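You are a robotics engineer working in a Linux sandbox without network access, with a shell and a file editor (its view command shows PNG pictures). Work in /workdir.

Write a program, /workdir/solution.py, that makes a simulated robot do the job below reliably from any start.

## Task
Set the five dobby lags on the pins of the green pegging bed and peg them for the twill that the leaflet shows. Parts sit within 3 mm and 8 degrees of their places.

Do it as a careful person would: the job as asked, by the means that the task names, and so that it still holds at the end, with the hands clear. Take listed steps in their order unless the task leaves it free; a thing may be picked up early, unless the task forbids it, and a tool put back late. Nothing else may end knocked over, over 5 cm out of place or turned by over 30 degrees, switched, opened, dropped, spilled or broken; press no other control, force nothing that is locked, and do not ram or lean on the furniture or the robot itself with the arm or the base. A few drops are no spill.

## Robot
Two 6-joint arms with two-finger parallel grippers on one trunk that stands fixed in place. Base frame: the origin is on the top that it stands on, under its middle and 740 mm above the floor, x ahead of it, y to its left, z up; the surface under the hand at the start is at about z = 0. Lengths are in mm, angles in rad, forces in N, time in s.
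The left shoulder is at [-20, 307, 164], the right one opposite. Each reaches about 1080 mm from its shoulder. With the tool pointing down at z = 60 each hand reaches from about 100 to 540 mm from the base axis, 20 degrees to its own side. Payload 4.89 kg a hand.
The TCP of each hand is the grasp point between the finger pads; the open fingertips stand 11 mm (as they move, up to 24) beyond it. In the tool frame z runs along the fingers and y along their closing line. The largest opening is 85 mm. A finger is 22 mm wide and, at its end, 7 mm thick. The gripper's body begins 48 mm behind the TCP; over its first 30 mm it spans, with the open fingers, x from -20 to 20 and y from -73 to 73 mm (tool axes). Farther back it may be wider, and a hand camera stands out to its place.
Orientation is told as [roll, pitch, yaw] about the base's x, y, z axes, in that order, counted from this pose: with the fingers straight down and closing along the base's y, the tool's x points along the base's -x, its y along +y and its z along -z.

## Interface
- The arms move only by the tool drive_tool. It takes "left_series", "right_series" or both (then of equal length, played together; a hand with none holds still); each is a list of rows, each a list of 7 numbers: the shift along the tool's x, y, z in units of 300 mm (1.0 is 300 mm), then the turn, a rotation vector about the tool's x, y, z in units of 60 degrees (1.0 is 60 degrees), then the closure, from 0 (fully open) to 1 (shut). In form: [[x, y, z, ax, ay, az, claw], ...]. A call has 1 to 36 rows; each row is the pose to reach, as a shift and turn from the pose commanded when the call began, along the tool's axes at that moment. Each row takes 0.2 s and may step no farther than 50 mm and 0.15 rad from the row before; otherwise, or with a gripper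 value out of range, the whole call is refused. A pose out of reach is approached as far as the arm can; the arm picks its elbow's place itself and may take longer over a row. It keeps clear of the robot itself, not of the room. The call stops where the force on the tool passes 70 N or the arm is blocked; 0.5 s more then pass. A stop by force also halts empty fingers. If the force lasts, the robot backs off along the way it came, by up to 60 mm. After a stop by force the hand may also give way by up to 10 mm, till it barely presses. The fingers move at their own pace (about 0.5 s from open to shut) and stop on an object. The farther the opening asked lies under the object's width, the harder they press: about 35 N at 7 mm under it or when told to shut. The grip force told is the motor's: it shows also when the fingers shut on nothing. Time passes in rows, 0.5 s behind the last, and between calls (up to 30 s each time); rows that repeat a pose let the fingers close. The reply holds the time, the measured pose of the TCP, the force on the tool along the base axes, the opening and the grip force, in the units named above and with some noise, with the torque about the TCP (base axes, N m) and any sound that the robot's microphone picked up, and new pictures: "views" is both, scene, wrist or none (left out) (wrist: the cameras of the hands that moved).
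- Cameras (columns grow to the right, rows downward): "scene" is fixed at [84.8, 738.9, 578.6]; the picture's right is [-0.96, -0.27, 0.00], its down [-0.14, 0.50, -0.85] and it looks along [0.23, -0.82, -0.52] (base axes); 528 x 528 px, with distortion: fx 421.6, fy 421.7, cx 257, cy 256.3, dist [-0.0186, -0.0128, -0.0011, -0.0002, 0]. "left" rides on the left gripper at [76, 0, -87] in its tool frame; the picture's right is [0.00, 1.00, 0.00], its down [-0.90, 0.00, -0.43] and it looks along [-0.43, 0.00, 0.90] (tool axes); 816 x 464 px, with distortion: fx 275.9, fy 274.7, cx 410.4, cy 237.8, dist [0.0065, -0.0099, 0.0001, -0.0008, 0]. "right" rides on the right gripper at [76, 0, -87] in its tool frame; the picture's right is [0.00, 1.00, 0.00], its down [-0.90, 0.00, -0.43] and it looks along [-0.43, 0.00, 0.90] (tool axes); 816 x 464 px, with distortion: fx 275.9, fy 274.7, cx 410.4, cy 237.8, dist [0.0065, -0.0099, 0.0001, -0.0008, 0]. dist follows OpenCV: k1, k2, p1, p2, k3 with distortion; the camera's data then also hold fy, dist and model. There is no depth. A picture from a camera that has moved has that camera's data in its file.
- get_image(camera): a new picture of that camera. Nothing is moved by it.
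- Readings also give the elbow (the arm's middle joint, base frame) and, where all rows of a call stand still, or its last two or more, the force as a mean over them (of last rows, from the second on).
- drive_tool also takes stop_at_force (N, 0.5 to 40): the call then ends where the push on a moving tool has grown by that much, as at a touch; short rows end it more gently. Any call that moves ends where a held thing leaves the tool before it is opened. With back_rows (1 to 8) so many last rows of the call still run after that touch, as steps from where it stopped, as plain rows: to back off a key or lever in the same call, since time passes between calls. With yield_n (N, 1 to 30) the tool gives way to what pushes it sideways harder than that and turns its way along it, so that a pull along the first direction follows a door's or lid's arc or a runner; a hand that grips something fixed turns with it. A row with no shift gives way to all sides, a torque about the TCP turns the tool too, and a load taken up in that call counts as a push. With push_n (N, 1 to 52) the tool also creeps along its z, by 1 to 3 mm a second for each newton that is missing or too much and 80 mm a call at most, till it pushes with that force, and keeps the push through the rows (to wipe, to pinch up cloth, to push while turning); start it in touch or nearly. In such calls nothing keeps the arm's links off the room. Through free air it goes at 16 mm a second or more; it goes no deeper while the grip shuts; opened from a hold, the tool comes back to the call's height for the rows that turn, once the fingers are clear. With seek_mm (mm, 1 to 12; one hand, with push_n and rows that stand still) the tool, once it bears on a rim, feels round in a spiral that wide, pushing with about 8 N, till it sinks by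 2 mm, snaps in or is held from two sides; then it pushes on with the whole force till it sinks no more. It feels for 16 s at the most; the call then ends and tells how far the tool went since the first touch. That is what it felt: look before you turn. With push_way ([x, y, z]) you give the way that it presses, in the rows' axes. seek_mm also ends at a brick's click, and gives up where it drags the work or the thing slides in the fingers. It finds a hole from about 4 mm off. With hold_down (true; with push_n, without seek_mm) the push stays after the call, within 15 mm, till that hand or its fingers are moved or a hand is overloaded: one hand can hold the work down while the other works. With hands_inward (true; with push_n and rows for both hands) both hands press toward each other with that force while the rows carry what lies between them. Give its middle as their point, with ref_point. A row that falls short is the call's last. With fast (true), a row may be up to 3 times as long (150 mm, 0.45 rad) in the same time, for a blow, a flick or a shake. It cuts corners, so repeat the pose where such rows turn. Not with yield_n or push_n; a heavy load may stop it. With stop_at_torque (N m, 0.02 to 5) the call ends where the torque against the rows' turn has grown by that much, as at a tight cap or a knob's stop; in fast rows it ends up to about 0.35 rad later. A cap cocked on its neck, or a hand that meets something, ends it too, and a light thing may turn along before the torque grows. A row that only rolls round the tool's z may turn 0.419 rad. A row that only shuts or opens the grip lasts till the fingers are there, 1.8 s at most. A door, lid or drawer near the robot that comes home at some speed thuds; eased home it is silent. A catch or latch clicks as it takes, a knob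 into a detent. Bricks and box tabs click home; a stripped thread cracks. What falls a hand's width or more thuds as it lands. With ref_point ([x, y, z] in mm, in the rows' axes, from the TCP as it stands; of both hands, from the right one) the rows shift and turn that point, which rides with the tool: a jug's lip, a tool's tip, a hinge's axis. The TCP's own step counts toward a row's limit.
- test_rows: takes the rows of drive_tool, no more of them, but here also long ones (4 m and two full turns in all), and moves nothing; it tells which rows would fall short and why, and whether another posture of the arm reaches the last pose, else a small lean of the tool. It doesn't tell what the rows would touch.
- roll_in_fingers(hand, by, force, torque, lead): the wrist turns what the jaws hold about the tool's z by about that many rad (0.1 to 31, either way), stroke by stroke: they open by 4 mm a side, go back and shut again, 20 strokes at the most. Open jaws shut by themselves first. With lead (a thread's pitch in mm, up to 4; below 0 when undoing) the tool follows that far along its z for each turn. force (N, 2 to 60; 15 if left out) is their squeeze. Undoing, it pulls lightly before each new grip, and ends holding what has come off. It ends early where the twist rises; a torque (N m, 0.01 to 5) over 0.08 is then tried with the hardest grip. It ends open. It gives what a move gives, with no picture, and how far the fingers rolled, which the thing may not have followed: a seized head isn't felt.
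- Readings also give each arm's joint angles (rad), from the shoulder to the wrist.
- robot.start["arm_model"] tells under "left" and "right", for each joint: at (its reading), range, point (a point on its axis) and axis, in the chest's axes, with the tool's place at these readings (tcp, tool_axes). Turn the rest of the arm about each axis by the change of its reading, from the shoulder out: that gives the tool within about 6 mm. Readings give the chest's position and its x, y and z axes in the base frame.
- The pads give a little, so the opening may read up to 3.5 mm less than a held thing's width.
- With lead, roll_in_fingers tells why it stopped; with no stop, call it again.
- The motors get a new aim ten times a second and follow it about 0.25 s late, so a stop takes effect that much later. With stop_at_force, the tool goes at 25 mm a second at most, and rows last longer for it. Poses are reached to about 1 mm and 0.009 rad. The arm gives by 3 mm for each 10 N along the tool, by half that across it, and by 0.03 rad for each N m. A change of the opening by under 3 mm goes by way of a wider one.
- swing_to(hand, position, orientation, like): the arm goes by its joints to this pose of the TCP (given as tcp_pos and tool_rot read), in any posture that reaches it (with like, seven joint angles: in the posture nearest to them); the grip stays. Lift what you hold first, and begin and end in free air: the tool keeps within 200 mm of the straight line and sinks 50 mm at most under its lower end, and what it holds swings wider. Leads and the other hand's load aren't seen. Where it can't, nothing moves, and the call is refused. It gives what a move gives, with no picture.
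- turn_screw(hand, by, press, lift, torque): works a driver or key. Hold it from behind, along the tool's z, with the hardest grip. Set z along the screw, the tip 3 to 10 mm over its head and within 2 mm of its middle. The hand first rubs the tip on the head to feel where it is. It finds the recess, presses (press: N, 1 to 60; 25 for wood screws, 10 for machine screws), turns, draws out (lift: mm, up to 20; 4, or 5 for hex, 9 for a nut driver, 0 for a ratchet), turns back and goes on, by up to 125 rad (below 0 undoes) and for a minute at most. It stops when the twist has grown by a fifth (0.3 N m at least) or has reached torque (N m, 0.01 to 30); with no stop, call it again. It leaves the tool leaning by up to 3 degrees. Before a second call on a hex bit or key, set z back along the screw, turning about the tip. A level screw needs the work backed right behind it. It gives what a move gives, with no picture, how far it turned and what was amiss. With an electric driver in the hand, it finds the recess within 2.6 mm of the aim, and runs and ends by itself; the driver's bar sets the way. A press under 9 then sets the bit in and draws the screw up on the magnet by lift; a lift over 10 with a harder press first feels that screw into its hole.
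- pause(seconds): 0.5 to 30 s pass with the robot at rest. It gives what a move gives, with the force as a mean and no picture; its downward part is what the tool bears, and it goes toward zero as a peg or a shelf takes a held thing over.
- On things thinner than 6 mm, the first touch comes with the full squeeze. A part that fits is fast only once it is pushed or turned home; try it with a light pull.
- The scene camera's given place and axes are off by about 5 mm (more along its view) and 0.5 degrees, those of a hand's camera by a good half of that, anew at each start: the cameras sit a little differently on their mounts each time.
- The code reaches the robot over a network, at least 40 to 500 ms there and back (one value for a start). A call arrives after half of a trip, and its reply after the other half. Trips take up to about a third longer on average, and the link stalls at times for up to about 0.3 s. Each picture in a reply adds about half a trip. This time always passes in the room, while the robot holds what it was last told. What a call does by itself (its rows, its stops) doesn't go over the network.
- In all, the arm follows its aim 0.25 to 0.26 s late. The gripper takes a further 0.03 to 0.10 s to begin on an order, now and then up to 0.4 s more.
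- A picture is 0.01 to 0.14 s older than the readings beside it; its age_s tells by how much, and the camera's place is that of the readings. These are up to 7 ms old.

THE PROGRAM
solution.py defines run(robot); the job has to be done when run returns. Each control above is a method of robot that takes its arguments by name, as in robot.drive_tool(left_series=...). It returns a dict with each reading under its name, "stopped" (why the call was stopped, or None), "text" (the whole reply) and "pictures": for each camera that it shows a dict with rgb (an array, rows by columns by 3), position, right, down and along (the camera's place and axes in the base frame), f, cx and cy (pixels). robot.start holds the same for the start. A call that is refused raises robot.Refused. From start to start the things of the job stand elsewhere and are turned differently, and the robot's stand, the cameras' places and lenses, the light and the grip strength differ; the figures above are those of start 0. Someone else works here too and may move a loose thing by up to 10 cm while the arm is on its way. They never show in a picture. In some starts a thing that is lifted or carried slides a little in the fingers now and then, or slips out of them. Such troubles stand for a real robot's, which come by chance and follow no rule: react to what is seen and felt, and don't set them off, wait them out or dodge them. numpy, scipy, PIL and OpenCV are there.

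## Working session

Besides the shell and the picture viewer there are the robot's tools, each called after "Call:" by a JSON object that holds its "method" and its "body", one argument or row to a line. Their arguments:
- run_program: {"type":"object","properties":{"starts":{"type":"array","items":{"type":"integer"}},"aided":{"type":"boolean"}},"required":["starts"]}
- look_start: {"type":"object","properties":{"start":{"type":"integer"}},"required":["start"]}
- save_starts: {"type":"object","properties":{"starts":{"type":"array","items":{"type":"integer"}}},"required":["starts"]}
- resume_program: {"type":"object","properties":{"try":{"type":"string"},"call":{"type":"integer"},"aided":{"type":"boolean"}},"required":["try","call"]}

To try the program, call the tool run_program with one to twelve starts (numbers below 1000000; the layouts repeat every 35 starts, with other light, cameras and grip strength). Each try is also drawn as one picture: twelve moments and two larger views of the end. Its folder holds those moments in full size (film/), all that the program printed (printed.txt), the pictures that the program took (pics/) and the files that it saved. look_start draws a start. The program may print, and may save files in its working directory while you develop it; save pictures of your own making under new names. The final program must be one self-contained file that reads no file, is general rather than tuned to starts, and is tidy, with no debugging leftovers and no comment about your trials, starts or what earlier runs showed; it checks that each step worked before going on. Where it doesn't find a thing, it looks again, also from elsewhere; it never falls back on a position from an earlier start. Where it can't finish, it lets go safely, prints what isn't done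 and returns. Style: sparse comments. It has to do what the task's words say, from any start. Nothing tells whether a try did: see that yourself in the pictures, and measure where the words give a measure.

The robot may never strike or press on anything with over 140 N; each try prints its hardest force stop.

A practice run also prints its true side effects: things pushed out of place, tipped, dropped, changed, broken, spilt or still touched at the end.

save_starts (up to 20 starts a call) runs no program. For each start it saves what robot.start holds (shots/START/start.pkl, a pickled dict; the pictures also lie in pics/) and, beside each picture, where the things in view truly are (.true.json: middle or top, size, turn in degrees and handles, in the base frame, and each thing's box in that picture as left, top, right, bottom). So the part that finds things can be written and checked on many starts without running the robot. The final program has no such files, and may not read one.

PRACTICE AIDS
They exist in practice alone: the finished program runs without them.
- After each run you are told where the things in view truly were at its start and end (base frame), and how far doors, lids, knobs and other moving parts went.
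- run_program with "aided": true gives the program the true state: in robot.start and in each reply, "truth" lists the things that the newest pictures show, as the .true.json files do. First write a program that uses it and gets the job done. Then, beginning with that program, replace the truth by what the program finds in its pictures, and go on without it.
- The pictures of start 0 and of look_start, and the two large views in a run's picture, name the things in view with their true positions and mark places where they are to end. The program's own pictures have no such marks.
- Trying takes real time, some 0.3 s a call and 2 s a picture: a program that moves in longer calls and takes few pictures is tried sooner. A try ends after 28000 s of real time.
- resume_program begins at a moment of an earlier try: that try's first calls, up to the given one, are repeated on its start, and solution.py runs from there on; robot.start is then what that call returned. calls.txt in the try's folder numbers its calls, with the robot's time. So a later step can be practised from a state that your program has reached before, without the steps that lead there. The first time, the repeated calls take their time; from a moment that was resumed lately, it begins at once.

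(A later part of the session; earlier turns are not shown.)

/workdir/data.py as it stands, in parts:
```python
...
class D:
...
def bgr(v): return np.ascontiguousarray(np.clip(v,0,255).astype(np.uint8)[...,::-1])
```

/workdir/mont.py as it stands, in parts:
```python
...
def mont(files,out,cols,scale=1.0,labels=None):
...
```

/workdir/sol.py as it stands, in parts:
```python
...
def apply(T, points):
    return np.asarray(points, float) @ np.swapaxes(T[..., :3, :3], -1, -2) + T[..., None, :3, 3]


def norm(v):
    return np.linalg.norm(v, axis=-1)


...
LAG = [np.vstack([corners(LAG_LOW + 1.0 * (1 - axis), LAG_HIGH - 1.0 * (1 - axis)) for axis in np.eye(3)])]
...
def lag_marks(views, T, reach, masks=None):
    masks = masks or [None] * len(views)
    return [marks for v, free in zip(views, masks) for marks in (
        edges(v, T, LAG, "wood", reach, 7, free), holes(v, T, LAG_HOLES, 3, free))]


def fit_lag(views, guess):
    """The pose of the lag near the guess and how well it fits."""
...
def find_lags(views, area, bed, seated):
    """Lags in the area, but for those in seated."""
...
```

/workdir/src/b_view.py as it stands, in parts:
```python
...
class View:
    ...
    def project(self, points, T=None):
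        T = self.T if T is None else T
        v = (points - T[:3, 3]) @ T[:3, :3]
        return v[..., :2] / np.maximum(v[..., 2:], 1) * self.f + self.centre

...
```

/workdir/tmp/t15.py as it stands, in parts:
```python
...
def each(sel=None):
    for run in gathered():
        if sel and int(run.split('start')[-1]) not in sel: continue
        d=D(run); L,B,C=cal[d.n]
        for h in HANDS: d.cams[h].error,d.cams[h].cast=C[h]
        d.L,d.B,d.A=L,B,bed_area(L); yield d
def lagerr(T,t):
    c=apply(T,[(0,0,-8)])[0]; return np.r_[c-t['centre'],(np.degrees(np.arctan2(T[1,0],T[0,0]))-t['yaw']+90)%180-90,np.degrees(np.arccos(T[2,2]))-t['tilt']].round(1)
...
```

```bash
cd /workdir && cat src/m_motion.py exp/log.py exp/g1.py data.py build.py tmp/t15.py
```

```text
# ---------------------------------------------------------------- motion

FLOOR = 57  # all that lies or stands on the bench is lower than this


def other_hand(hand):
    return HANDS[hand == "left"]


def half_space(axis, at):
    """Everything beyond the plane where axis . point = at."""
    return Solid(frame(axis * at, np.roll(axis, 1), axis), (-4000, -4000, 0), (4000, 4000, 4000))


def room_solids(leaflet, side_wall=None):
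    """The leaflet with its stand, the wall behind it and the wall to the right."""
    if leaflet is None:
        return [Solid(pose(), (380, -700, 0), (900, 700, 280)), half_space(X, 630), half_space(-Y, 500)]
    half = SHEET_WIDTH / 2
    return [Solid(leaflet @ SHEET, (-half, -20, -90), (half, SHEET_HEIGHT, 0)),
            Solid(leaflet, (80, -half, 0), (200, half, 130)), half_space(X, leaflet[0, 3] + 195),
            half_space(-Y, max(500, 600 - leaflet[1, 3]) if side_wall is None else -side_wall)]


def straight(A, B, step=42):
    """Poses from A (left out) to B along a line."""
    length, angle = apart(A, B)
    share = np.linspace(0, 1, int(max(length / step, angle / 0.12)) + 2)[1:, None]
    T = np.tile(A, (len(share), 1, 1))
    turn = Rotation.from_matrix(A[:3, :3].T @ B[:3, :3]).as_rotvec()
    T[:, :3, :3] = A[:3, :3] @ Rotation.from_rotvec(share * turn).as_matrix()
    return shifted(T, share * (B - A)[:3, 3])


class Arm:
    """One arm: its commanded pose, its grip, and paths that keep clear of the room."""

    def __init__(self, bot, hand):
        self.bot, self.hand = bot, hand
        self.aim = self.pose
        self.claw = 0.0
        self.load = None

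    @property
    def pose(self):
        return measured_pose(self.bot.reply, self.hand)

    @property
    def opening(self):
        return self.bot.reply[self.hand + "_opening"]

    @property
    def force(self):
        return np.array(self.bot.reply[self.hand + "_contact_force"])

    @property
    def joints(self):
        return joints(self.bot.reply, self.hand)

    @property
    def links(self):
        return forward(self.hand, self.joints)[1:]

    @property
    def other(self):
        return self.bot.arms[other_hand(self.hand)]

    def gaps(self, q, opening=85, load=None, other=None):
        """Room to spare at the joint angles q: to itself, the trunk, each solid, the other arm, the floor.

        A load is a capsule in the tool frame: its two ends and its radius.
        """
        T, a, b = forward(self.hand, q)
        i, j, gap = SELF_GAPS
        own = segment_distance(a[:, i], b[:, i], a[:, j], b[:, j]) - RADII[i] - RADII[j] - gap
        trunk = segment_distance(a[:, 2:, None], b[:, 2:, None], *TRUNK[:2]) - RADII[2:, None] - TRUNK[2] - 6
        share = np.linspace(0, 1, 7)[:, None]
        points = [(a[:, 3:9, None] * share + b[:, 3:9, None] * (1 - share)).reshape(len(q), -1, 3),
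                  apply(T, gripper_points(10 * round(opening / 10), 16))]
        radii = [np.repeat(RADII[3:9] + 8, 7), np.zeros(points[1].shape[1])]
        own, trunk = own.min(1), trunk.min((1, 2))
        across = np.full(len(q), 99.0) if other is None else link_gap((a, b), other) - 38
        if load is not None:
            points.append(apply(T, load[0] * share + load[1] * (1 - share)))
            radii.append(np.full(7, load[2]))
            c, d = points[2][:, :1], points[2][:, -1:]
            own = np.minimum(own, (segment_distance(a[:, :7], b[:, :7], c, d) - RADII[:7] - load[2]).min(1))
            trunk = np.minimum(trunk, (segment_distance(c, d, *TRUNK[:2]) - (55, 25) - load[2]).min(1))
            if other is not None:
                across = np.minimum(across, (segment_distance(c, d, *other) - RADII - load[2] - 10).min(1))
        points, radii = np.concatenate(points, 1), np.concatenate(radii)
        solids = [(s.distance(points) - radii).min(1) - 10 for s in self.bot.room]
        return np.stack([own, trunk, *solids, across, (points[..., 2] - radii).min(1) - FLOOR], 1)

    def spare(self, poses, opening=85, load=None, other=None, low=False):
        """The least room to spare at each pose; low poses may lie under the floor of free travel."""
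        q = inverse(self.hand, poses)
        ok = ~np.isnan(q).any(1)
        result = np.full(len(poses), -999.0)
        if ok.any():
            result[ok] = self.gaps(q[ok], opening, load, other)[:, :-1 if low else None].min(1)
        return result

    def effort(self, poses, start=None):
        change = inverse(self.hand, poses) - (self.joints if start is None else start)
        return np.nan_to_num(np.abs(change) @ (1.5, 1, 1, 1, 1.5, 0.5), nan=99)

    def leg(self, A, B, by_joints):
        """Twice as many poses from A to B as rows are needed, turning as the joints would."""
        qa, qb = inverse(self.hand, np.array([A, B]), slack=0.06)
        if np.isnan(qa + qb).any():
            return None

        def poses(n):
            share = np.linspace(0, 1, n + 1)[:, None]
            T = forward(self.hand, qa + share * (qb - qa))[0]
            if not by_joints:
                T[:, :3, 3] = A[:3, 3] + share * (B - A)[:3, 3]
            return T

        trial = poses(16)
        lengths, angles = apart(trial[1:], trial[:-1])
        return poses(2 * int(16 * max(lengths.max() / 44, angles.max() / 0.122) + 1))

    def route(self, goal, other, start=None):
        """Rows from the commanded pose to the goal, or None."""
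        start = self.aim if start is None else start
        opening = max(self.opening, 85 * (1 - self.claw))
        ends = inverse(self.hand, np.array([start, goal]), slack=0.06)
        if np.isnan(ends).any():
            return None
        first, last = self.gaps(ends, opening, self.load, other)
        if last[:-1].min() < -1.5:
            return None
        least = np.minimum(0, np.minimum(first, last) - 1)

        def clear(A, B):
            for by_joints in (False, True):
                T = self.leg(A, B, by_joints)
                if T is None:
                    return None
                q = inverse(self.hand, T, slack=0.06)
                if np.abs(np.diff(q, axis=0)).max() < 0.3 and (
                        self.gaps(q, opening, self.load, other) >= least).all():
                    return T[2::2]
            return None

        def through(*stops):
            legs = []
            for A, B in zip((start,) + stops, stops + (goal,)):
                legs.append(clear(A, B))
                if legs[-1] is None:
                    return None
            return np.concatenate(legs)

        def ways():
            yield ()
            for z in (170, 260, 380):
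                high = [shifted(T, Z * max(z - T[2, 3], 0)) for T in (start, goal)]
                yield from ((high[0],), (high[1],), tuple(high))
            random = np.random.default_rng(0)
            for k in range(150):
                hub = ends.mean(0) + random.normal(size=6) * (0.4, 0.25, 0.3, 0.3, 0.2, 0.6)
                hub = forward(self.hand, np.clip(hub, JOINT_LOW, JOINT_HIGH))[0]
                if self.spare(hub[None], opening, self.load, other)[0] > 0:
                    yield (hub,) if k % 2 else (shifted(start, 90 * Z), hub, shifted(goal, 90 * Z))

        return next((rows for rows in (through(*stops) for stops in ways()) if rows is not None), None)

    def parks(self):
        """Poses to wait at, the best first."""
        poses = []
        for reach, z in ((470, 380), (360, 480)):
            for angle in SIDE[self.hand] * np.radians([22, 8, -6, -19, -30, 45, 70]):
                at = shoulder(self.hand) * (1, 1, 0) + (reach * np.cos(angle), reach * np.sin(angle), z)
                poses.append(tool_pose(at, (0, 0, angle)))
        return np.array(poses)[self.spare(np.array(poses)) > 0]

    def park(self):
        for goal in self.parks():
            if apart(goal, self.aim)[0] < 10:
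                return True
            rows = self.route(goal, self.other.links)
            if rows is not None:
                self.drive(rows)
                return True
        return False

    def travel(self, goal, then=(), look=False):
        """Goes to the goal through free air; the other arm makes way for that and for the poses in then."""
        needed = forward(self.hand, inverse(self.hand, np.array([goal, *then]), slack=0.06))[1:]

        def way(other):
            return self.route(goal, other) if (link_gap(needed, other) > 37).all() else None

        rows = way(self.other.links)
        for retreat in (False, True):
            if rows is None and (not retreat or self.park()):
                for park in self.other.parks():
                    found = way(forward(self.other.hand, inverse(self.other.hand, park))[1:])
                    aside = None if found is None else self.other.route(park, self.links)
                    if aside is not None:
                        self.other.drive(aside)
                        rows = found
                        break
        if rows is None:
            raise Trouble(f"no way for the {self.hand} hand")
        view = self.drive(rows, look=look)
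        if apart(self.pose, goal)[0] > 6 or apart(self.pose, goal)[1] > 0.04:
            raise Trouble(f"the {self.hand} hand did not get there: {self.bot.reply['stopped']}")
        return view

    def drive(self, poses, look=False, **options):
        """Runs through the poses, one a row; gives the picture at their end if asked."""
        poses = np.concatenate([poses] + [poses[-1:]] * look)
        while len(poses):
            steps = np.linalg.inv(self.aim) @ poses[:36]
            turns = Rotation.from_matrix(steps[:, :3, :3]).as_rotvec()
            n = next((k for k, turn in enumerate(turns) if norm(turn) > 2), len(steps))
            rows = np.c_[steps[:n, :3, 3] / 300, turns[:n] / (np.pi / 3), np.full(n, self.claw)].tolist()
            if look and n == len(poses):
                options["views"] = "wrist"
            self.bot.reply = self.bot.robot.drive_tool(**{self.hand + "_series": rows}, **options)
            if not self.follow(poses[n - 1], options):
                return None
            poses = poses[n:]
        return self.bot.view(self.hand, self.bot.reply) if look else None

    def follow(self, target, options):
        """Keeps track of the commanded pose, which the measured one shows only in steps."""
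        stopped, pose_now = self.bot.reply["stopped"], self.pose
        pressed = norm(self.force) > 3
        way = (target - self.aim)[:3, 3]
        length, angle = apart(target, pose_now)
        if stopped and "stop_at_force" in options and norm(way) > 1:
            gone = (pose_now[:3, 3] - 0.3 * self.force * pressed - self.aim[:3, 3]) @ unit(way)
            self.aim = shifted(target, unit(way) * (min(gone, norm(way)) - norm(way)))
        elif stopped or "push_n" in options or (not pressed and (length > 4 or angle > 0.03)):
            self.aim = pose_now
            return False
        else:
            error = np.linalg.inv(target) @ pose_now
            gain = 0 if pressed or "stop_at_force" in options else 1
            self.aim = target @ nudge(gain * np.r_[error[:3, 3] * min(0.25 + norm(way) / 800, 0.6),
                                                   0.2 * Rotation.from_matrix(error[:3, :3]).as_rotvec()])
        return not stopped

    def slide(self, goal, step=42, **options):
        return self.drive(straight(self.aim, goal, step), **options)

    def grip(self, opening, look=False):
        self.claw = 1 - opening / 85
        return self.drive(self.aim[None], look=look)


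class Bot:
    def __init__(self, robot):
        self.robot, self.reply = robot, robot.start
        self.cameras = {name: Camera() for name in HANDS + ("scene",)}
        self.room = room_solids(None)
        self.arms = {hand: Arm(self, hand) for hand in HANDS}

    def view(self, name, reply=None):
        if reply is None:
            reply = dict(self.reply, pictures=self.robot.get_image(camera=name)["pictures"])
        return View(name, reply, self.cameras[name])
class Logged:
    def __init__(s,r):
        import pickle
        s.r=r; s.start=r.start; s.Refused=r.Refused; s.f=open('log.pkl','wb'); s.put('start',{},r.start)
    def put(s,n,kw,rep):
        import pickle
        pickle.dump((n,kw,rep),s.f); s.f.flush()
    def __getattr__(s,n):
        def call(**kw):
            rep=getattr(s.r,n)(**kw); s.put(n,kw,rep); return rep
        return call
def look_poses(target, spots, yaws, leans):
    out=[]
    for yaw,lean,spot in product(yaws,leans,spots):
        T=tool_pose((0,0,0),(0,lean,yaw)); out.append(shifted(T,target-T[:3,:3]@spot))
    return np.array(out)
def run(robot):
    robot=Logged(robot); bot=Bot(robot); things={}
    def note():
        for t in bot.reply.get('truth',[]): things[(t['name'],tuple(np.round(np.array(t['centre'])/3)))]=t
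    def go(h,T,tag):
        try: bot.arms[h].travel(T,look=True); note(); robot.put('tag',{},tag)
        except Trouble as e: print(tag,h,e,T[:3,3].round(), bot.reply['text'][:200] if 'get there' in str(e) else '')
    def best(h,P,tag):
        a=bot.arms[h]; sp=a.spare(P); 
        if sp.max()<0: print('none',tag,h); return False
        c=np.where(sp>0,a.effort(P)-np.minimum(sp,20)/40,999); go(h,P[c.argmin()],tag); return True
    note()
    L,sc=find_leaflet([bot.view(c,robot.start) for c in bot.cameras]); bot.room=room_solids(L)
    for h in ('right','left'):
        s=SIDE[h]
        for k,(x,y,z,pt) in enumerate([(470,400,280,.15),(370,380,250,.45),(270,130,250,.45),(430,110,270,.1)]):
            P=np.array([tool_pose((x+dx,s*(y-dy),z),(0,pt,0)) for dy in(0,40,80,120,160) for dx in (0,-30,30)]); sp=bot.arms[h].spare(P)
            if sp.max()>0: go(h,P[np.argmax(sp>0)],'survey')
            else: print('no survey',h,k)
        if h=='right': bot.arms[h].park()
    best('left',np.array([L@tool_pose((-70,-100,z),(0,-.7,0)) for z in (170,200)]),'leaflet')
    bed=[t for t in things.values() if 'bed' in t['name']][0]; B=pose((*bed['centre'][:2],0),(0,0,np.radians(bed['yaw']))); yaw=np.radians(bed['yaw'])
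    strip=apply(B,[(0,-98,16)])[0]
    lags=[t for t in things.values() if 'lag' in t['name']]; pegs=[t for t in things.values() if 'dobby peg' in t['name']]
    for h in ('left','right'):
        Ps=[]
        for k,(lean,spot) in enumerate([(0,(40,0,80)),(.45,(20,0,70)),(0,(50,30,140)),(-.35,(60,0,90)),(0,(40,-30,80)),(.45,(20,0,70))]):
            az=(k-2.5)*1.0
            P=look_poses(strip,[np.array(spot)],az+np.array([0,.2,-.2,.4,-.4]),[lean,lean/2,0]); 
            q=bot.arms[h].spare(P)
            if q.max()>0: go(h,P[np.argmax(q>0)],'calib')
            else: print('no calib',h,k)
        odd=sorted(lags,key=lambda t:-t['tilt'])[:2] if h=='left' else sorted(pegs,key=lambda t:-t['tilt']-t['centre'][2]/100)[:3]
        for t in odd:
            for side in(-1,1):
                if h=='left': P=look_poses(np.array(t['centre']),[np.array((40,55*side,110))],np.radians(t['yaw'])+np.array([0,np.pi,.5,-.5,np.pi+.5,np.pi-.5]),[0,.3,-.3])
                else: P=look_poses(np.array(t['centre']),[np.array((35,65*side,80))],np.arange(12)*np.pi/6,[0,.3,-.3])
                best(h,P,('close',t))
        bot.arms[h].park()
    robot.put('things',{},list(things.values())); print(len(lags),len(pegs),bot.reply['time'])
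import pickle,glob,sys
sys.path.insert(0,'/workdir')
from sol import *
from mont import mont
def log(run):
    f=open(f'{run}/log.pkl','rb'); out=[]
    while True:
        try: out.append(pickle.load(f))
        except EOFError: return out
def gathered(): return sorted([r for r in glob.glob('/workdir/runs/0[01]*_start*') if r.split('/')[-1][:3] in ('009','010','011')],key=lambda r:int(r.split('start')[-1]))
class D:
    def __init__(s,run):
        s.n=int(run.split('start')[-1]); L=log(run); s.cams={n:Camera() for n in('left','right','scene')}; s.reply=L[0][2]
        s.start=[View(c,L[0][2],s.cams[c]) for c in('scene','left','right')]; s.survey=[];s.calib=[];s.leaf=[];s.close=[]
        for k,(n,kw,rep) in enumerate(L):
            if n=='tag':
                r=L[k-1][2]; h=list(r['pictures'])[0]; v=View(h,r,s.cams[h])
                if rep=='survey': s.survey.append(v)
                elif rep=='calib': s.calib.append(v)
                elif rep=='leaflet': s.leaf.append(v)
                elif s.close and s.close[-1][0]==rep[1]: s.close[-1][1].append(v)
                else: s.close.append((rep[1],[v]))
            if n=='things': s.things=rep
        s.bed=[t for t in s.things if 'bed' in t['name']][0]; s.rack=[t for t in s.things if 'rack' in t['name']]
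        s.lags=[t for t in s.things if 'wooden' in t['name']]; s.pegs=[t for t in s.things if 'dobby peg' in t['name']]
def bgr(v): return np.ascontiguousarray(np.clip(v,0,255).astype(np.uint8)[...,::-1])
import glob,sys
src=''.join(open(f).read() for f in sorted(glob.glob('/workdir/src/*.py')))
open('/workdir/sol.py','w').write(src)
if len(sys.argv)>1:
    extra=''.join('\n\n'+open(f).read() for f in sys.argv[1:] if f!='final')
    open('/workdir/solution.py','w').write(src+extra)
import sys,time; sys.path.insert(0,'.')
from data import *
cal=pickle.load(open('tmp/cal.pkl','rb'))
def each(sel=None):
    for run in gathered():
        if sel and int(run.split('start')[-1]) not in sel: continue
        d=D(run); L,B,C=cal[d.n]
        for h in HANDS: d.cams[h].error,d.cams[h].cast=C[h]
        d.L,d.B,d.A=L,B,bed_area(L); yield d
def lagerr(T,t):
    c=apply(T,[(0,0,-8)])[0]; return np.r_[c-t['centre'],(np.degrees(np.arctan2(T[1,0],T[0,0]))-t['yaw']+90)%180-90,np.degrees(np.arccos(T[2,2]))-t['tilt']].round(1)
if __name__=='__main__':
  for d in each():
    t=time.time(); lags=find_lags(d.survey,d.A,d.B,[]); t1=time.time()-t
    E=[min((lagerr(T,x) for T in lags),key=lambda e:norm(e[:2])) for x in d.lags]
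    rack=find_rack(d.survey,d.A); t2=time.time()-t-t1
    b,r,sh=read_plan(d.leaf[0],d.L); sb=np.sort(b); sr=np.sort(r)
    print(d.n,'lags',len(lags),np.abs(E).max(0),'rack',None if rack is None else (rack[:2,3].round(1),round(np.degrees(np.arctan2(rack[1,0],rack[0,0])),1)),[(x['centre'][:2],x['yaw']) for x in d.rack],'wall',np.round(find_side_wall(d.survey,d.L),2),round(t1,1),round(t2,1))
    print('    plan',sb[[-11,-10]].round(2),sr[[-3,-2]].round(2),np.round(sh,1),'close',[(lagerr(T,x),round(f,2)) for x,V in d.close if 'lag' in x['name'] for T,f in [fit_lag(V,min(lags,key=lambda T:norm(T[:2,3]-x['centre'][:2])))]])
```

View /workdir/start0/pics/000_scene.png

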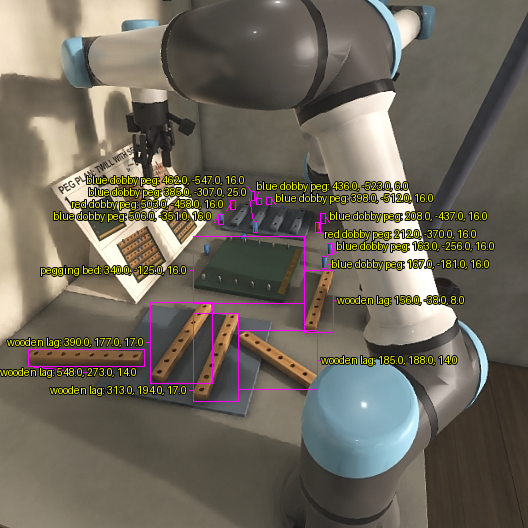

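```bash
cd /workdir && cat mont.py summ.py && python3 - <<'E'
import sys; sys.path.insert(0,'.')
from data import *
d=D('runs/010_start18')
for t in d.things: print(t)
print([len(x) for x in (d.survey,d.calib,d.leaf,d.close)])
E
```

```text
import sys,cv2,numpy as np
def mont(files,out,cols,scale=1.0,labels=None):
    ims=[cv2.imread(f) if isinstance(f,str) else f for f in files]
    ims=[cv2.resize(i,None,fx=scale,fy=scale,interpolation=cv2.INTER_AREA if scale<1 else cv2.INTER_CUBIC) for i in ims]
    h=max(i.shape[0] for i in ims);w=max(i.shape[1] for i in ims)
    rows=(len(ims)+cols-1)//cols
    M=np.zeros((rows*h,cols*w,3),np.uint8)
    for k,i in enumerate(ims):
        r,c=divmod(k,cols); M[r*h:r*h+i.shape[0],c*w:c*w+i.shape[1]]=i
        if labels: cv2.putText(M,str(labels[k]),(c*w+3,r*h+15),0,0.5,(0,255,255),1)
    cv2.imwrite(out,M)
if __name__=='__main__':
    mont(sys.argv[4:],sys.argv[1],int(sys.argv[2]),float(sys.argv[3]),[f.split('/')[-1][:12] if 'shots' not in f else f.split('/')[1] for f in sys.argv[4:]])
import json,pickle,numpy as np
def truth(s):
    T={}
    for c in ('scene','left','right'):
        for t in json.load(open(f'shots/{s}/pics/000_{c}.true.json'))['things']:
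            T[(t['name'],tuple(t['centre']))]=t
    return list(T.values())
if __name__=='__main__':
  for s in range(35):
    T=truth(s); d=pickle.load(open(f'shots/{s}/start.pkl','rb'))
    bed=[t for t in T if 'bed' in t['name']]
    lags=[t for t in T if 'lag' in t['name']]
    pegs=[t for t in T if 'peg' in t['name'] and 'bed' not in t['name']]
    oth=[t['name'] for t in T if t not in bed+lags+pegs]
    print(s,'bed',[(b['centre'][:2],b['yaw']) for b in bed],'L',np.round(d['left_tcp_pos']),'R',np.round(d['right_tcp_pos']),'sc',np.round(d['pictures']['scene']['position']),oth, d['arm_model']['left']['point'][0])
    print('   lags',[(int(t['centre'][0]),int(t['centre'][1]),int(t['centre'][2]),int(t['yaw']),t['tilt']) for t in lags])
    print('   pegs',len(pegs),[(t['name'][0],int(t['centre'][0]),int(t['centre'][1]),int(t['centre'][2]),t['tilt']) for t in pegs])
{'name': 'pegging bed', 'centre': [374.0, -98.0, 16.0], 'size': [244.0, 220.0, 31.0], 'yaw': -96.0, 'tilt': 0, 'foot_top_z': [0.0, 31.0]}
{'name': 'wooden lag', 'centre': [124.0, -40.0, 8.0], 'size': [216.0, 24.0, 16.0], 'yaw': -81.0, 'tilt': 0, 'foot_top_z': [0.0, 16.0]}
{'name': 'wooden lag', 'centre': [212.0, 220.0, 16.0], 'size': [216.0, 24.0, 16.0], 'yaw': 9.0, 'tilt': 4, 'foot_top_z': [0.0, 31.0]}
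{'name': 'wooden lag', 'centre': [366.0, 182.0, 17.0], 'size': [216.0, 24.0, 16.0], 'yaw': -89.0, 'tilt': 0, 'foot_top_z': [9.0, 25.0]}
{'name': 'wooden lag', 'centre': [420.0, 182.0, 17.0], 'size': [216.0, 24.0, 16.0], 'yaw': -89.0, 'tilt': 0, 'foot_top_z': [9.0, 25.0]}
{'name': 'wooden lag', 'centre': [480.0, 273.0, 17.0], 'size': [216.0, 24.0, 16.0], 'yaw': -92.0, 'tilt': 0, 'foot_top_z': [9.0, 25.0]}
{'name': 'blue dobby peg', 'centre': [520.0, -335.0, 6.0], 'size': [13.0, 13.0, 31.0], 'yaw': 109.0, 'tilt': 90, 'foot_top_z': [-3.0, 16.0]}
{'name': 'blue dobby peg', 'centre': [496.0, -517.0, 16.0], 'size': [13.0, 13.0, 31.0], 'yaw': -25.0, 'tilt': 0, 'foot_top_z': [0.0, 31.0]}
{'name': 'blue dobby peg', 'centre': [197.0, -90.0, 16.0], 'size': [13.0, 13.0, 31.0], 'yaw': 7.0, 'tilt': 0, 'foot_top_z': [0.0, 31.0]}
{'name': 'red dobby peg', 'centre': [202.0, -442.0, 16.0], 'size': [13.0, 13.0, 31.0], 'yaw': -162.0, 'tilt': 0, 'foot_top_z': [0.0, 31.0]}
{'name': 'blue dobby peg', 'centre': [376.0, -300.0, 11.0], 'size': [13.0, 13.0, 31.0], 'yaw': -169.0, 'tilt': 112, 'foot_top_z': [-3.0, 25.0]}
{'name': 'blue dobby peg', 'centre': [477.0, -453.0, 25.0], 'size': [13.0, 13.0, 31.0], 'yaw': -79.0, 'tilt': 0, 'foot_top_z': [9.0, 40.0]}
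{'name': 'blue dobby peg', 'centre': [514.0, -363.0, 16.0], 'size': [13.0, 13.0, 31.0], 'yaw': 2.0, 'tilt': 0, 'foot_top_z': [0.0, 31.0]}
{'name': 'blue dobby peg', 'centre': [246.0, -403.0, 25.0], 'size': [13.0, 13.0, 31.0], 'yaw': -1.0, 'tilt': 0, 'foot_top_z': [9.0, 40.0]}
{'name': 'red dobby peg', 'centre': [456.0, -275.0, 16.0], 'size': [13.0, 13.0, 31.0], 'yaw': -70.0, 'tilt': 0, 'foot_top_z': [0.0, 31.0]}
{'name': 'peg plan leaflet', 'centre': [624.0, -108.0, 133.0], 'size': [420.0, 193.0, 265.0], 'yaw': -91.0, 'tilt': 0, 'foot_top_z': [0.0, 265.0]}
{'name': 'blue dobby peg', 'centre': [227.0, -331.0, 16.0], 'size': [13.0, 13.0, 31.0], 'yaw': 35.0, 'tilt': 0, 'foot_top_z': [0.0, 31.0]}
{'name': 'peg rack', 'centre': [365.0, -400.0, 12.0], 'size': [190.0, 250.0, 24.0], 'yaw': -90.0, 'tilt': 0, 'foot_top_z': [0.0, 24.0]}
{'name': 'blue dobby peg', 'centre': [162.0, -296.0, 16.0], 'size': [13.0, 13.0, 31.0], 'yaw': -155.0, 'tilt': 0, 'foot_top_z': [0.0, 31.0]}
{'name': 'blue dobby peg', 'centre': [163.0, -343.0, 16.0], 'size': [13.0, 13.0, 31.0], 'yaw': -125.0, 'tilt': 0, 'foot_top_z': [0.0, 31.0]}
{'name': 'lag board', 'centre': [366.0, 182.0, 5.0], 'size': [240.0, 270.0, 9.0], 'yaw': -89.0, 'tilt': 0, 'foot_top_z': [0.0, 9.0]}
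[8, 12, 1, 5]
```

```bash
cd /workdir && python3 - <<'E'
import sys; sys.path.insert(0,'.')
from data import *
d=D('runs/010_start18')
mont([bgr(d.leaf[0].raw)],'tmp/m.png',1,1.6)
mont([bgr(v.raw) for v in d.survey],'tmp/m2.png',2,0.9)
E
```

```text
(no output)
```

View /workdir/tmp/m.png

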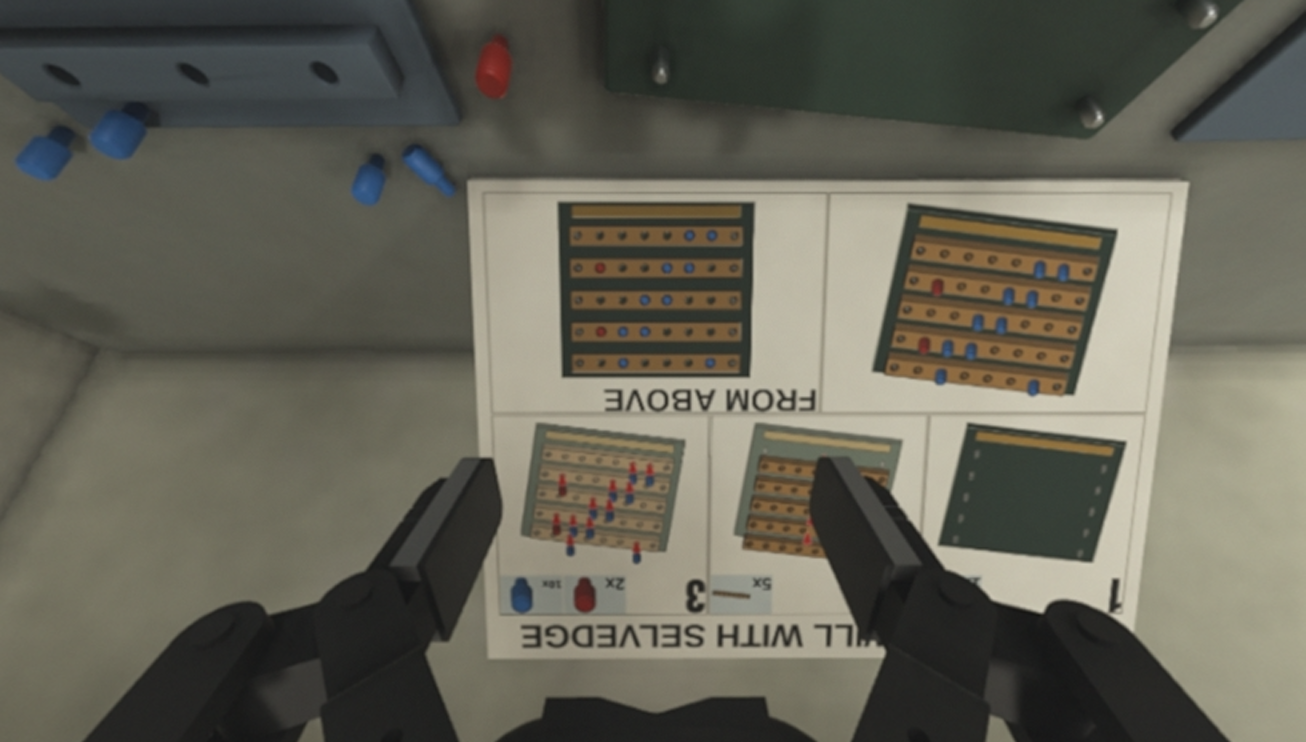

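View /workdir/tmp/m2.png

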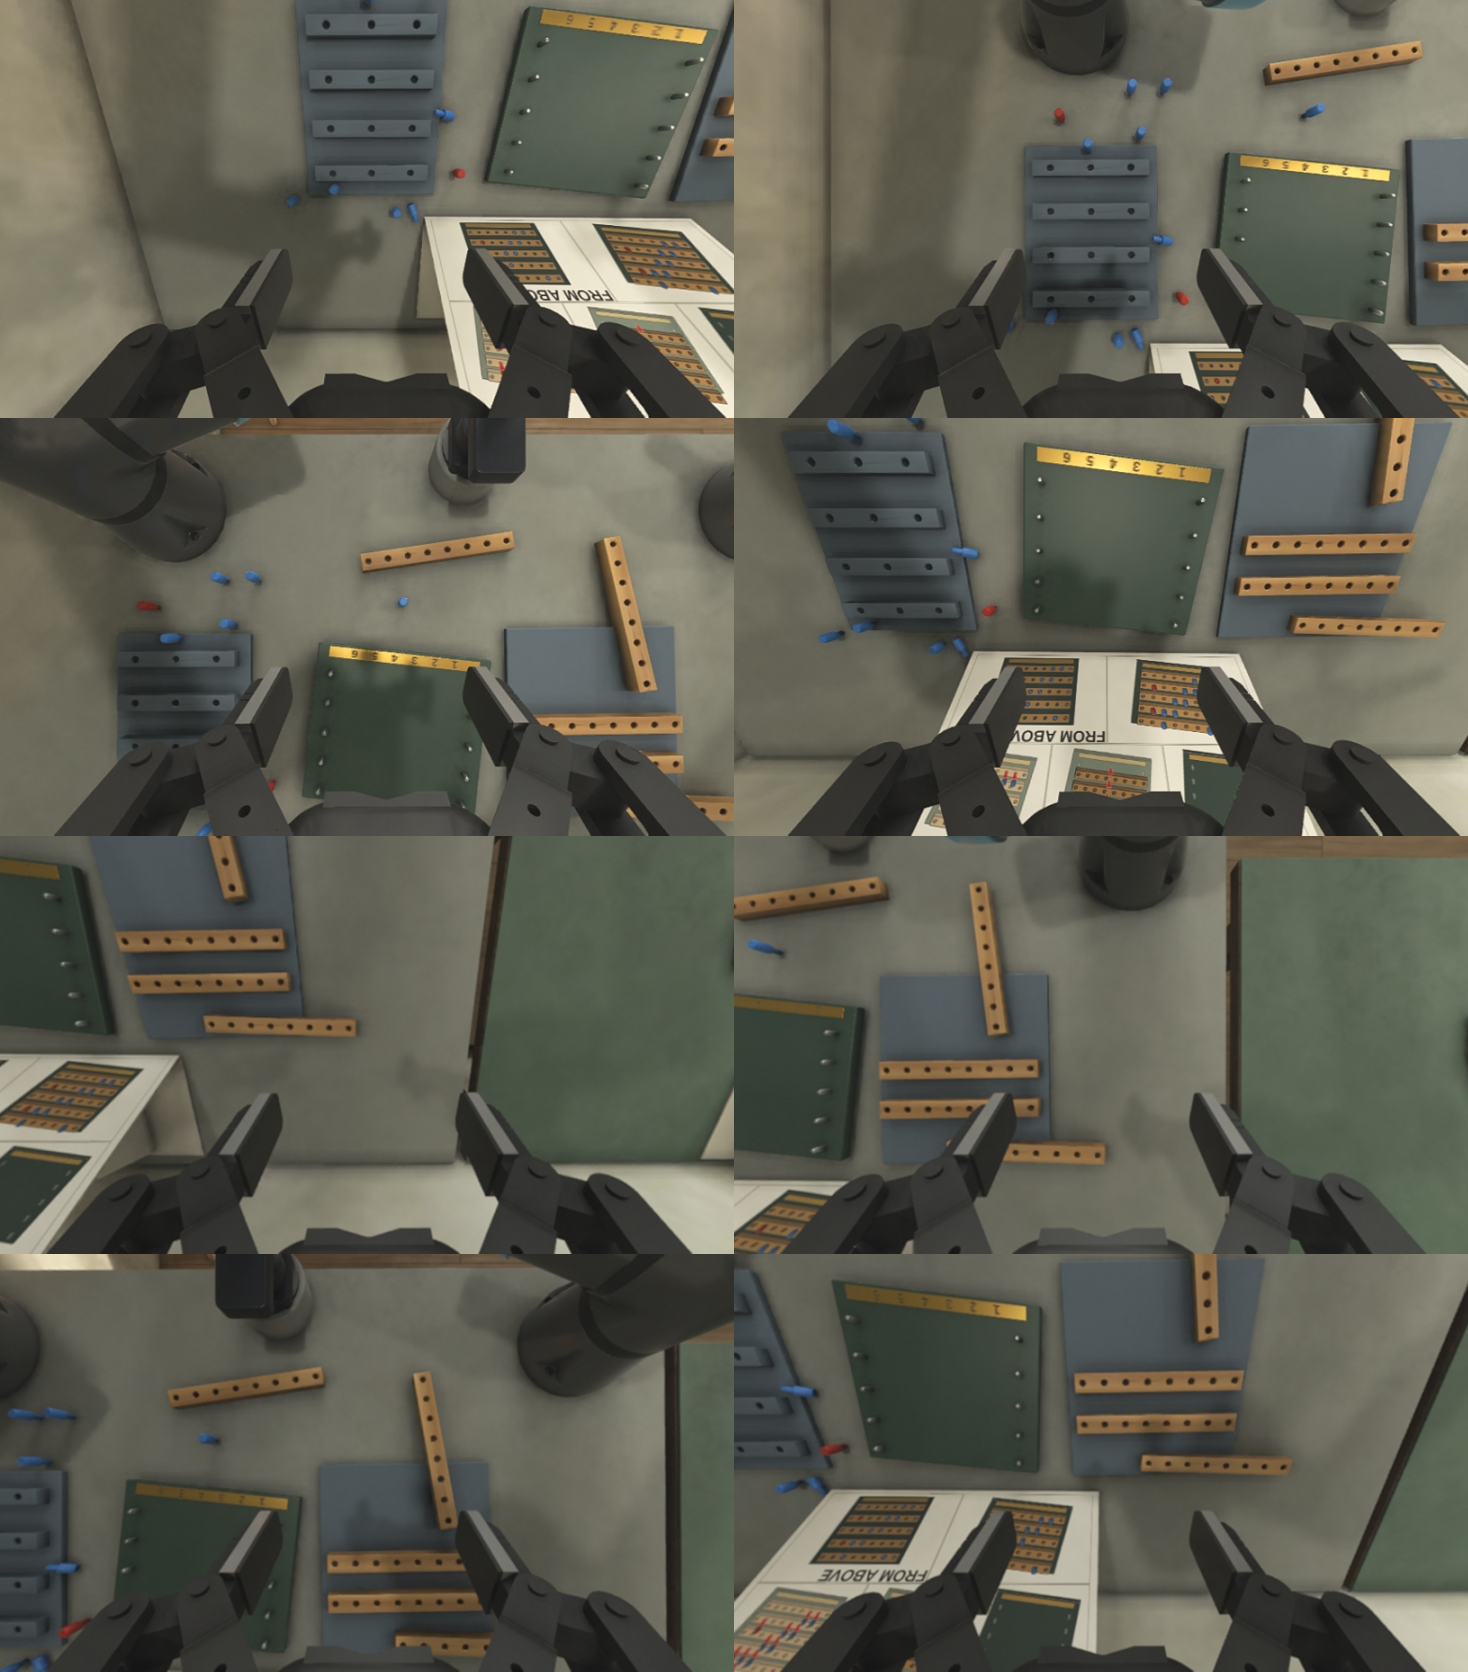

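```bash
cd /workdir && python3 build.py && cat > tmp/t16.py <<'E'
import sys,time; sys.path.insert(0,'.'); sys.path.insert(0,'tmp')
from t15 import *
def draw(v,T,marks,pad=25,sc=3,parts=LAG):
    im=bgr(v.raw); px=v.project(apply(T,np.vstack(parts))); lo=np.maximum(px.min(0)-pad,0).astype(int); hi=np.minimum(px.max(0)+pad,v.size).astype(int)
    if (hi-lo).min()<5: return None
    im=cv2.resize(im[lo[1]:hi[1],lo[0]:hi[0]],None,fx=sc,fy=sc,interpolation=cv2.INTER_CUBIC)
    f=lambda p:tuple(np.round(((p-lo)+.5)*sc-.5).astype(int))
    for m in marks:
        if m.view is v:
            for p,q in zip(v.project(apply(T,m.points)),m.pixels): cv2.circle(im,f(q),1,(0,255,0),-1); cv2.circle(im,f(p),1,(0,0,255),-1)
    return im
if __name__=='__main__':
  ims=[]
  for d in each([18,28,11]):
    t=time.time(); lags=find_lags(d.survey,d.A,d.B,[]); print(d.n,time.time()-t)
    for T in lags: print('  ',T[:3,3].round(1),Rotation.from_matrix(T[:3,:3]).as_euler('xyz',degrees=True).round(1),round(fit_lag(d.survey,T)[1],2))
    print([(x['centre'],x['yaw'],x['tilt']) for x in d.lags])
    for x,V in d.close:
        if 'lag' in x['name']:
            T,f=fit_lag(V,min(lags,key=lambda T:norm(T[:2,3]-x['centre'][:2]))); print('close',lagerr(T,x),f,x['tilt'])
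            M=lag_marks(V,T,2)
            ims+=[i for i in (draw(v,T,M,sc=2) for v in V) if i is not None]
  mont(ims[:8],'tmp/m.png',3,0.8)
E
python3 tmp/t16.py
```

```text
11 10.683681964874268
   [418.5 279.7  25.2] [-2.8 -0.1 90. ] 0.94
   [364.8 279.7  25.7] [-0.4  0.  90. ] 0.94
   [216.5 256.6  20. ] [-26.8   0.1  90.2] 0.96
   [524.7 380.3  16. ] [-5.900e+00 -1.000e-01  1.067e+02] 0.98
   [ 86.7 219.   18.7] [  0.5  -1.  119.7] 0.79
[([220.0, 257.0, 13.0], -90.0, 30), ([86.0, 218.0, 8.0], 120.0, 0), ([365.0, 280.0, 17.0], -90.0, 0), ([419.0, 280.0, 17.0], -90.0, 0), ([525.0, 381.0, 8.0], 107.0, 0)]
close [ 0.2 -0.3 -0.6  0.1 -2.2] 0.968609865470852 30
close [-14.2  24.5  -0.8   0.4   4.9] 0.8028846153846154 0
18 19.101383447647095
   [419.3 181.5  25.1] [-4.6  0.2 90.8] 0.95
   [365.7 180.8  25.1] [ 1.2  0.1 90.9] 0.96
   [479.8 272.6  24.7] [-6.3  0.2 88.2] 0.98
   [124.7 -41.   16.4] [13.2 -0.  98.6] 0.84
   [210.8 219.1  24.2] [-0.  -3.8  8.8] 0.84
   [ -55.1 -148.4   21.3] [30.   0.2 90.3] 0.66
   [-57.5 115.9  24.8] [ 3.9  1.1 91. ] 0.7
   [293.6 232.3  29.7] [-1.9 -3.5  9. ] 0.52
[([124.0, -40.0, 8.0], -81.0, 0), ([212.0, 220.0, 16.0], 9.0, 4), ([366.0, 182.0, 17.0], -89.0, 0), ([420.0, 182.0, 17.0], -89.0, 0), ([480.0, 273.0, 17.0], -92.0, 0)]
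close [-0.7 -0.3 -0.2 -0.2  0.5] 0.7876106194690266 4
close [-0.9  0.2  4.6 -0.5 39.1] 0.8384279475982532 0
28 11.043484449386597
   [288.5 229.5  25.1] [ 5.   0.1 83. ] 0.92
   [365.9 214.6  25.3] [ 1.4  0.2 92.4] 0.95
   [147.9 209.9  21.8] [-1.8 -2.5 42.1] 0.91
   [597.1 262.5  15.8] [-7.2  0.4 73.6] 0.96
   [195.   69.7  25.1] [-1.3 -4.4  4.7] 0.89
   [-54.1 144.2  22.7] [34.7 -0.4 89.7] 0.84
   [ -61.1 -154.3   18.7] [-51.7  -0.   90. ] 0.67
   [-55.8 307.   22.3] [32.8 -0.  90. ] 0.84
[([150.0, 210.0, 13.0], 42.0, 4), ([289.0, 230.0, 17.0], -97.0, 0), ([197.0, 70.0, 17.0], 5.0, 5), ([366.0, 215.0, 17.0], -88.0, 0), ([598.0, 264.0, 8.0], 74.0, 0)]
close [-0.3  0.4  2.6 -0.5 23.4] 0.8076923076923077 5
close [-0.7  0.   1.1  0.2  1.4] 0.7882882882882883 4
```

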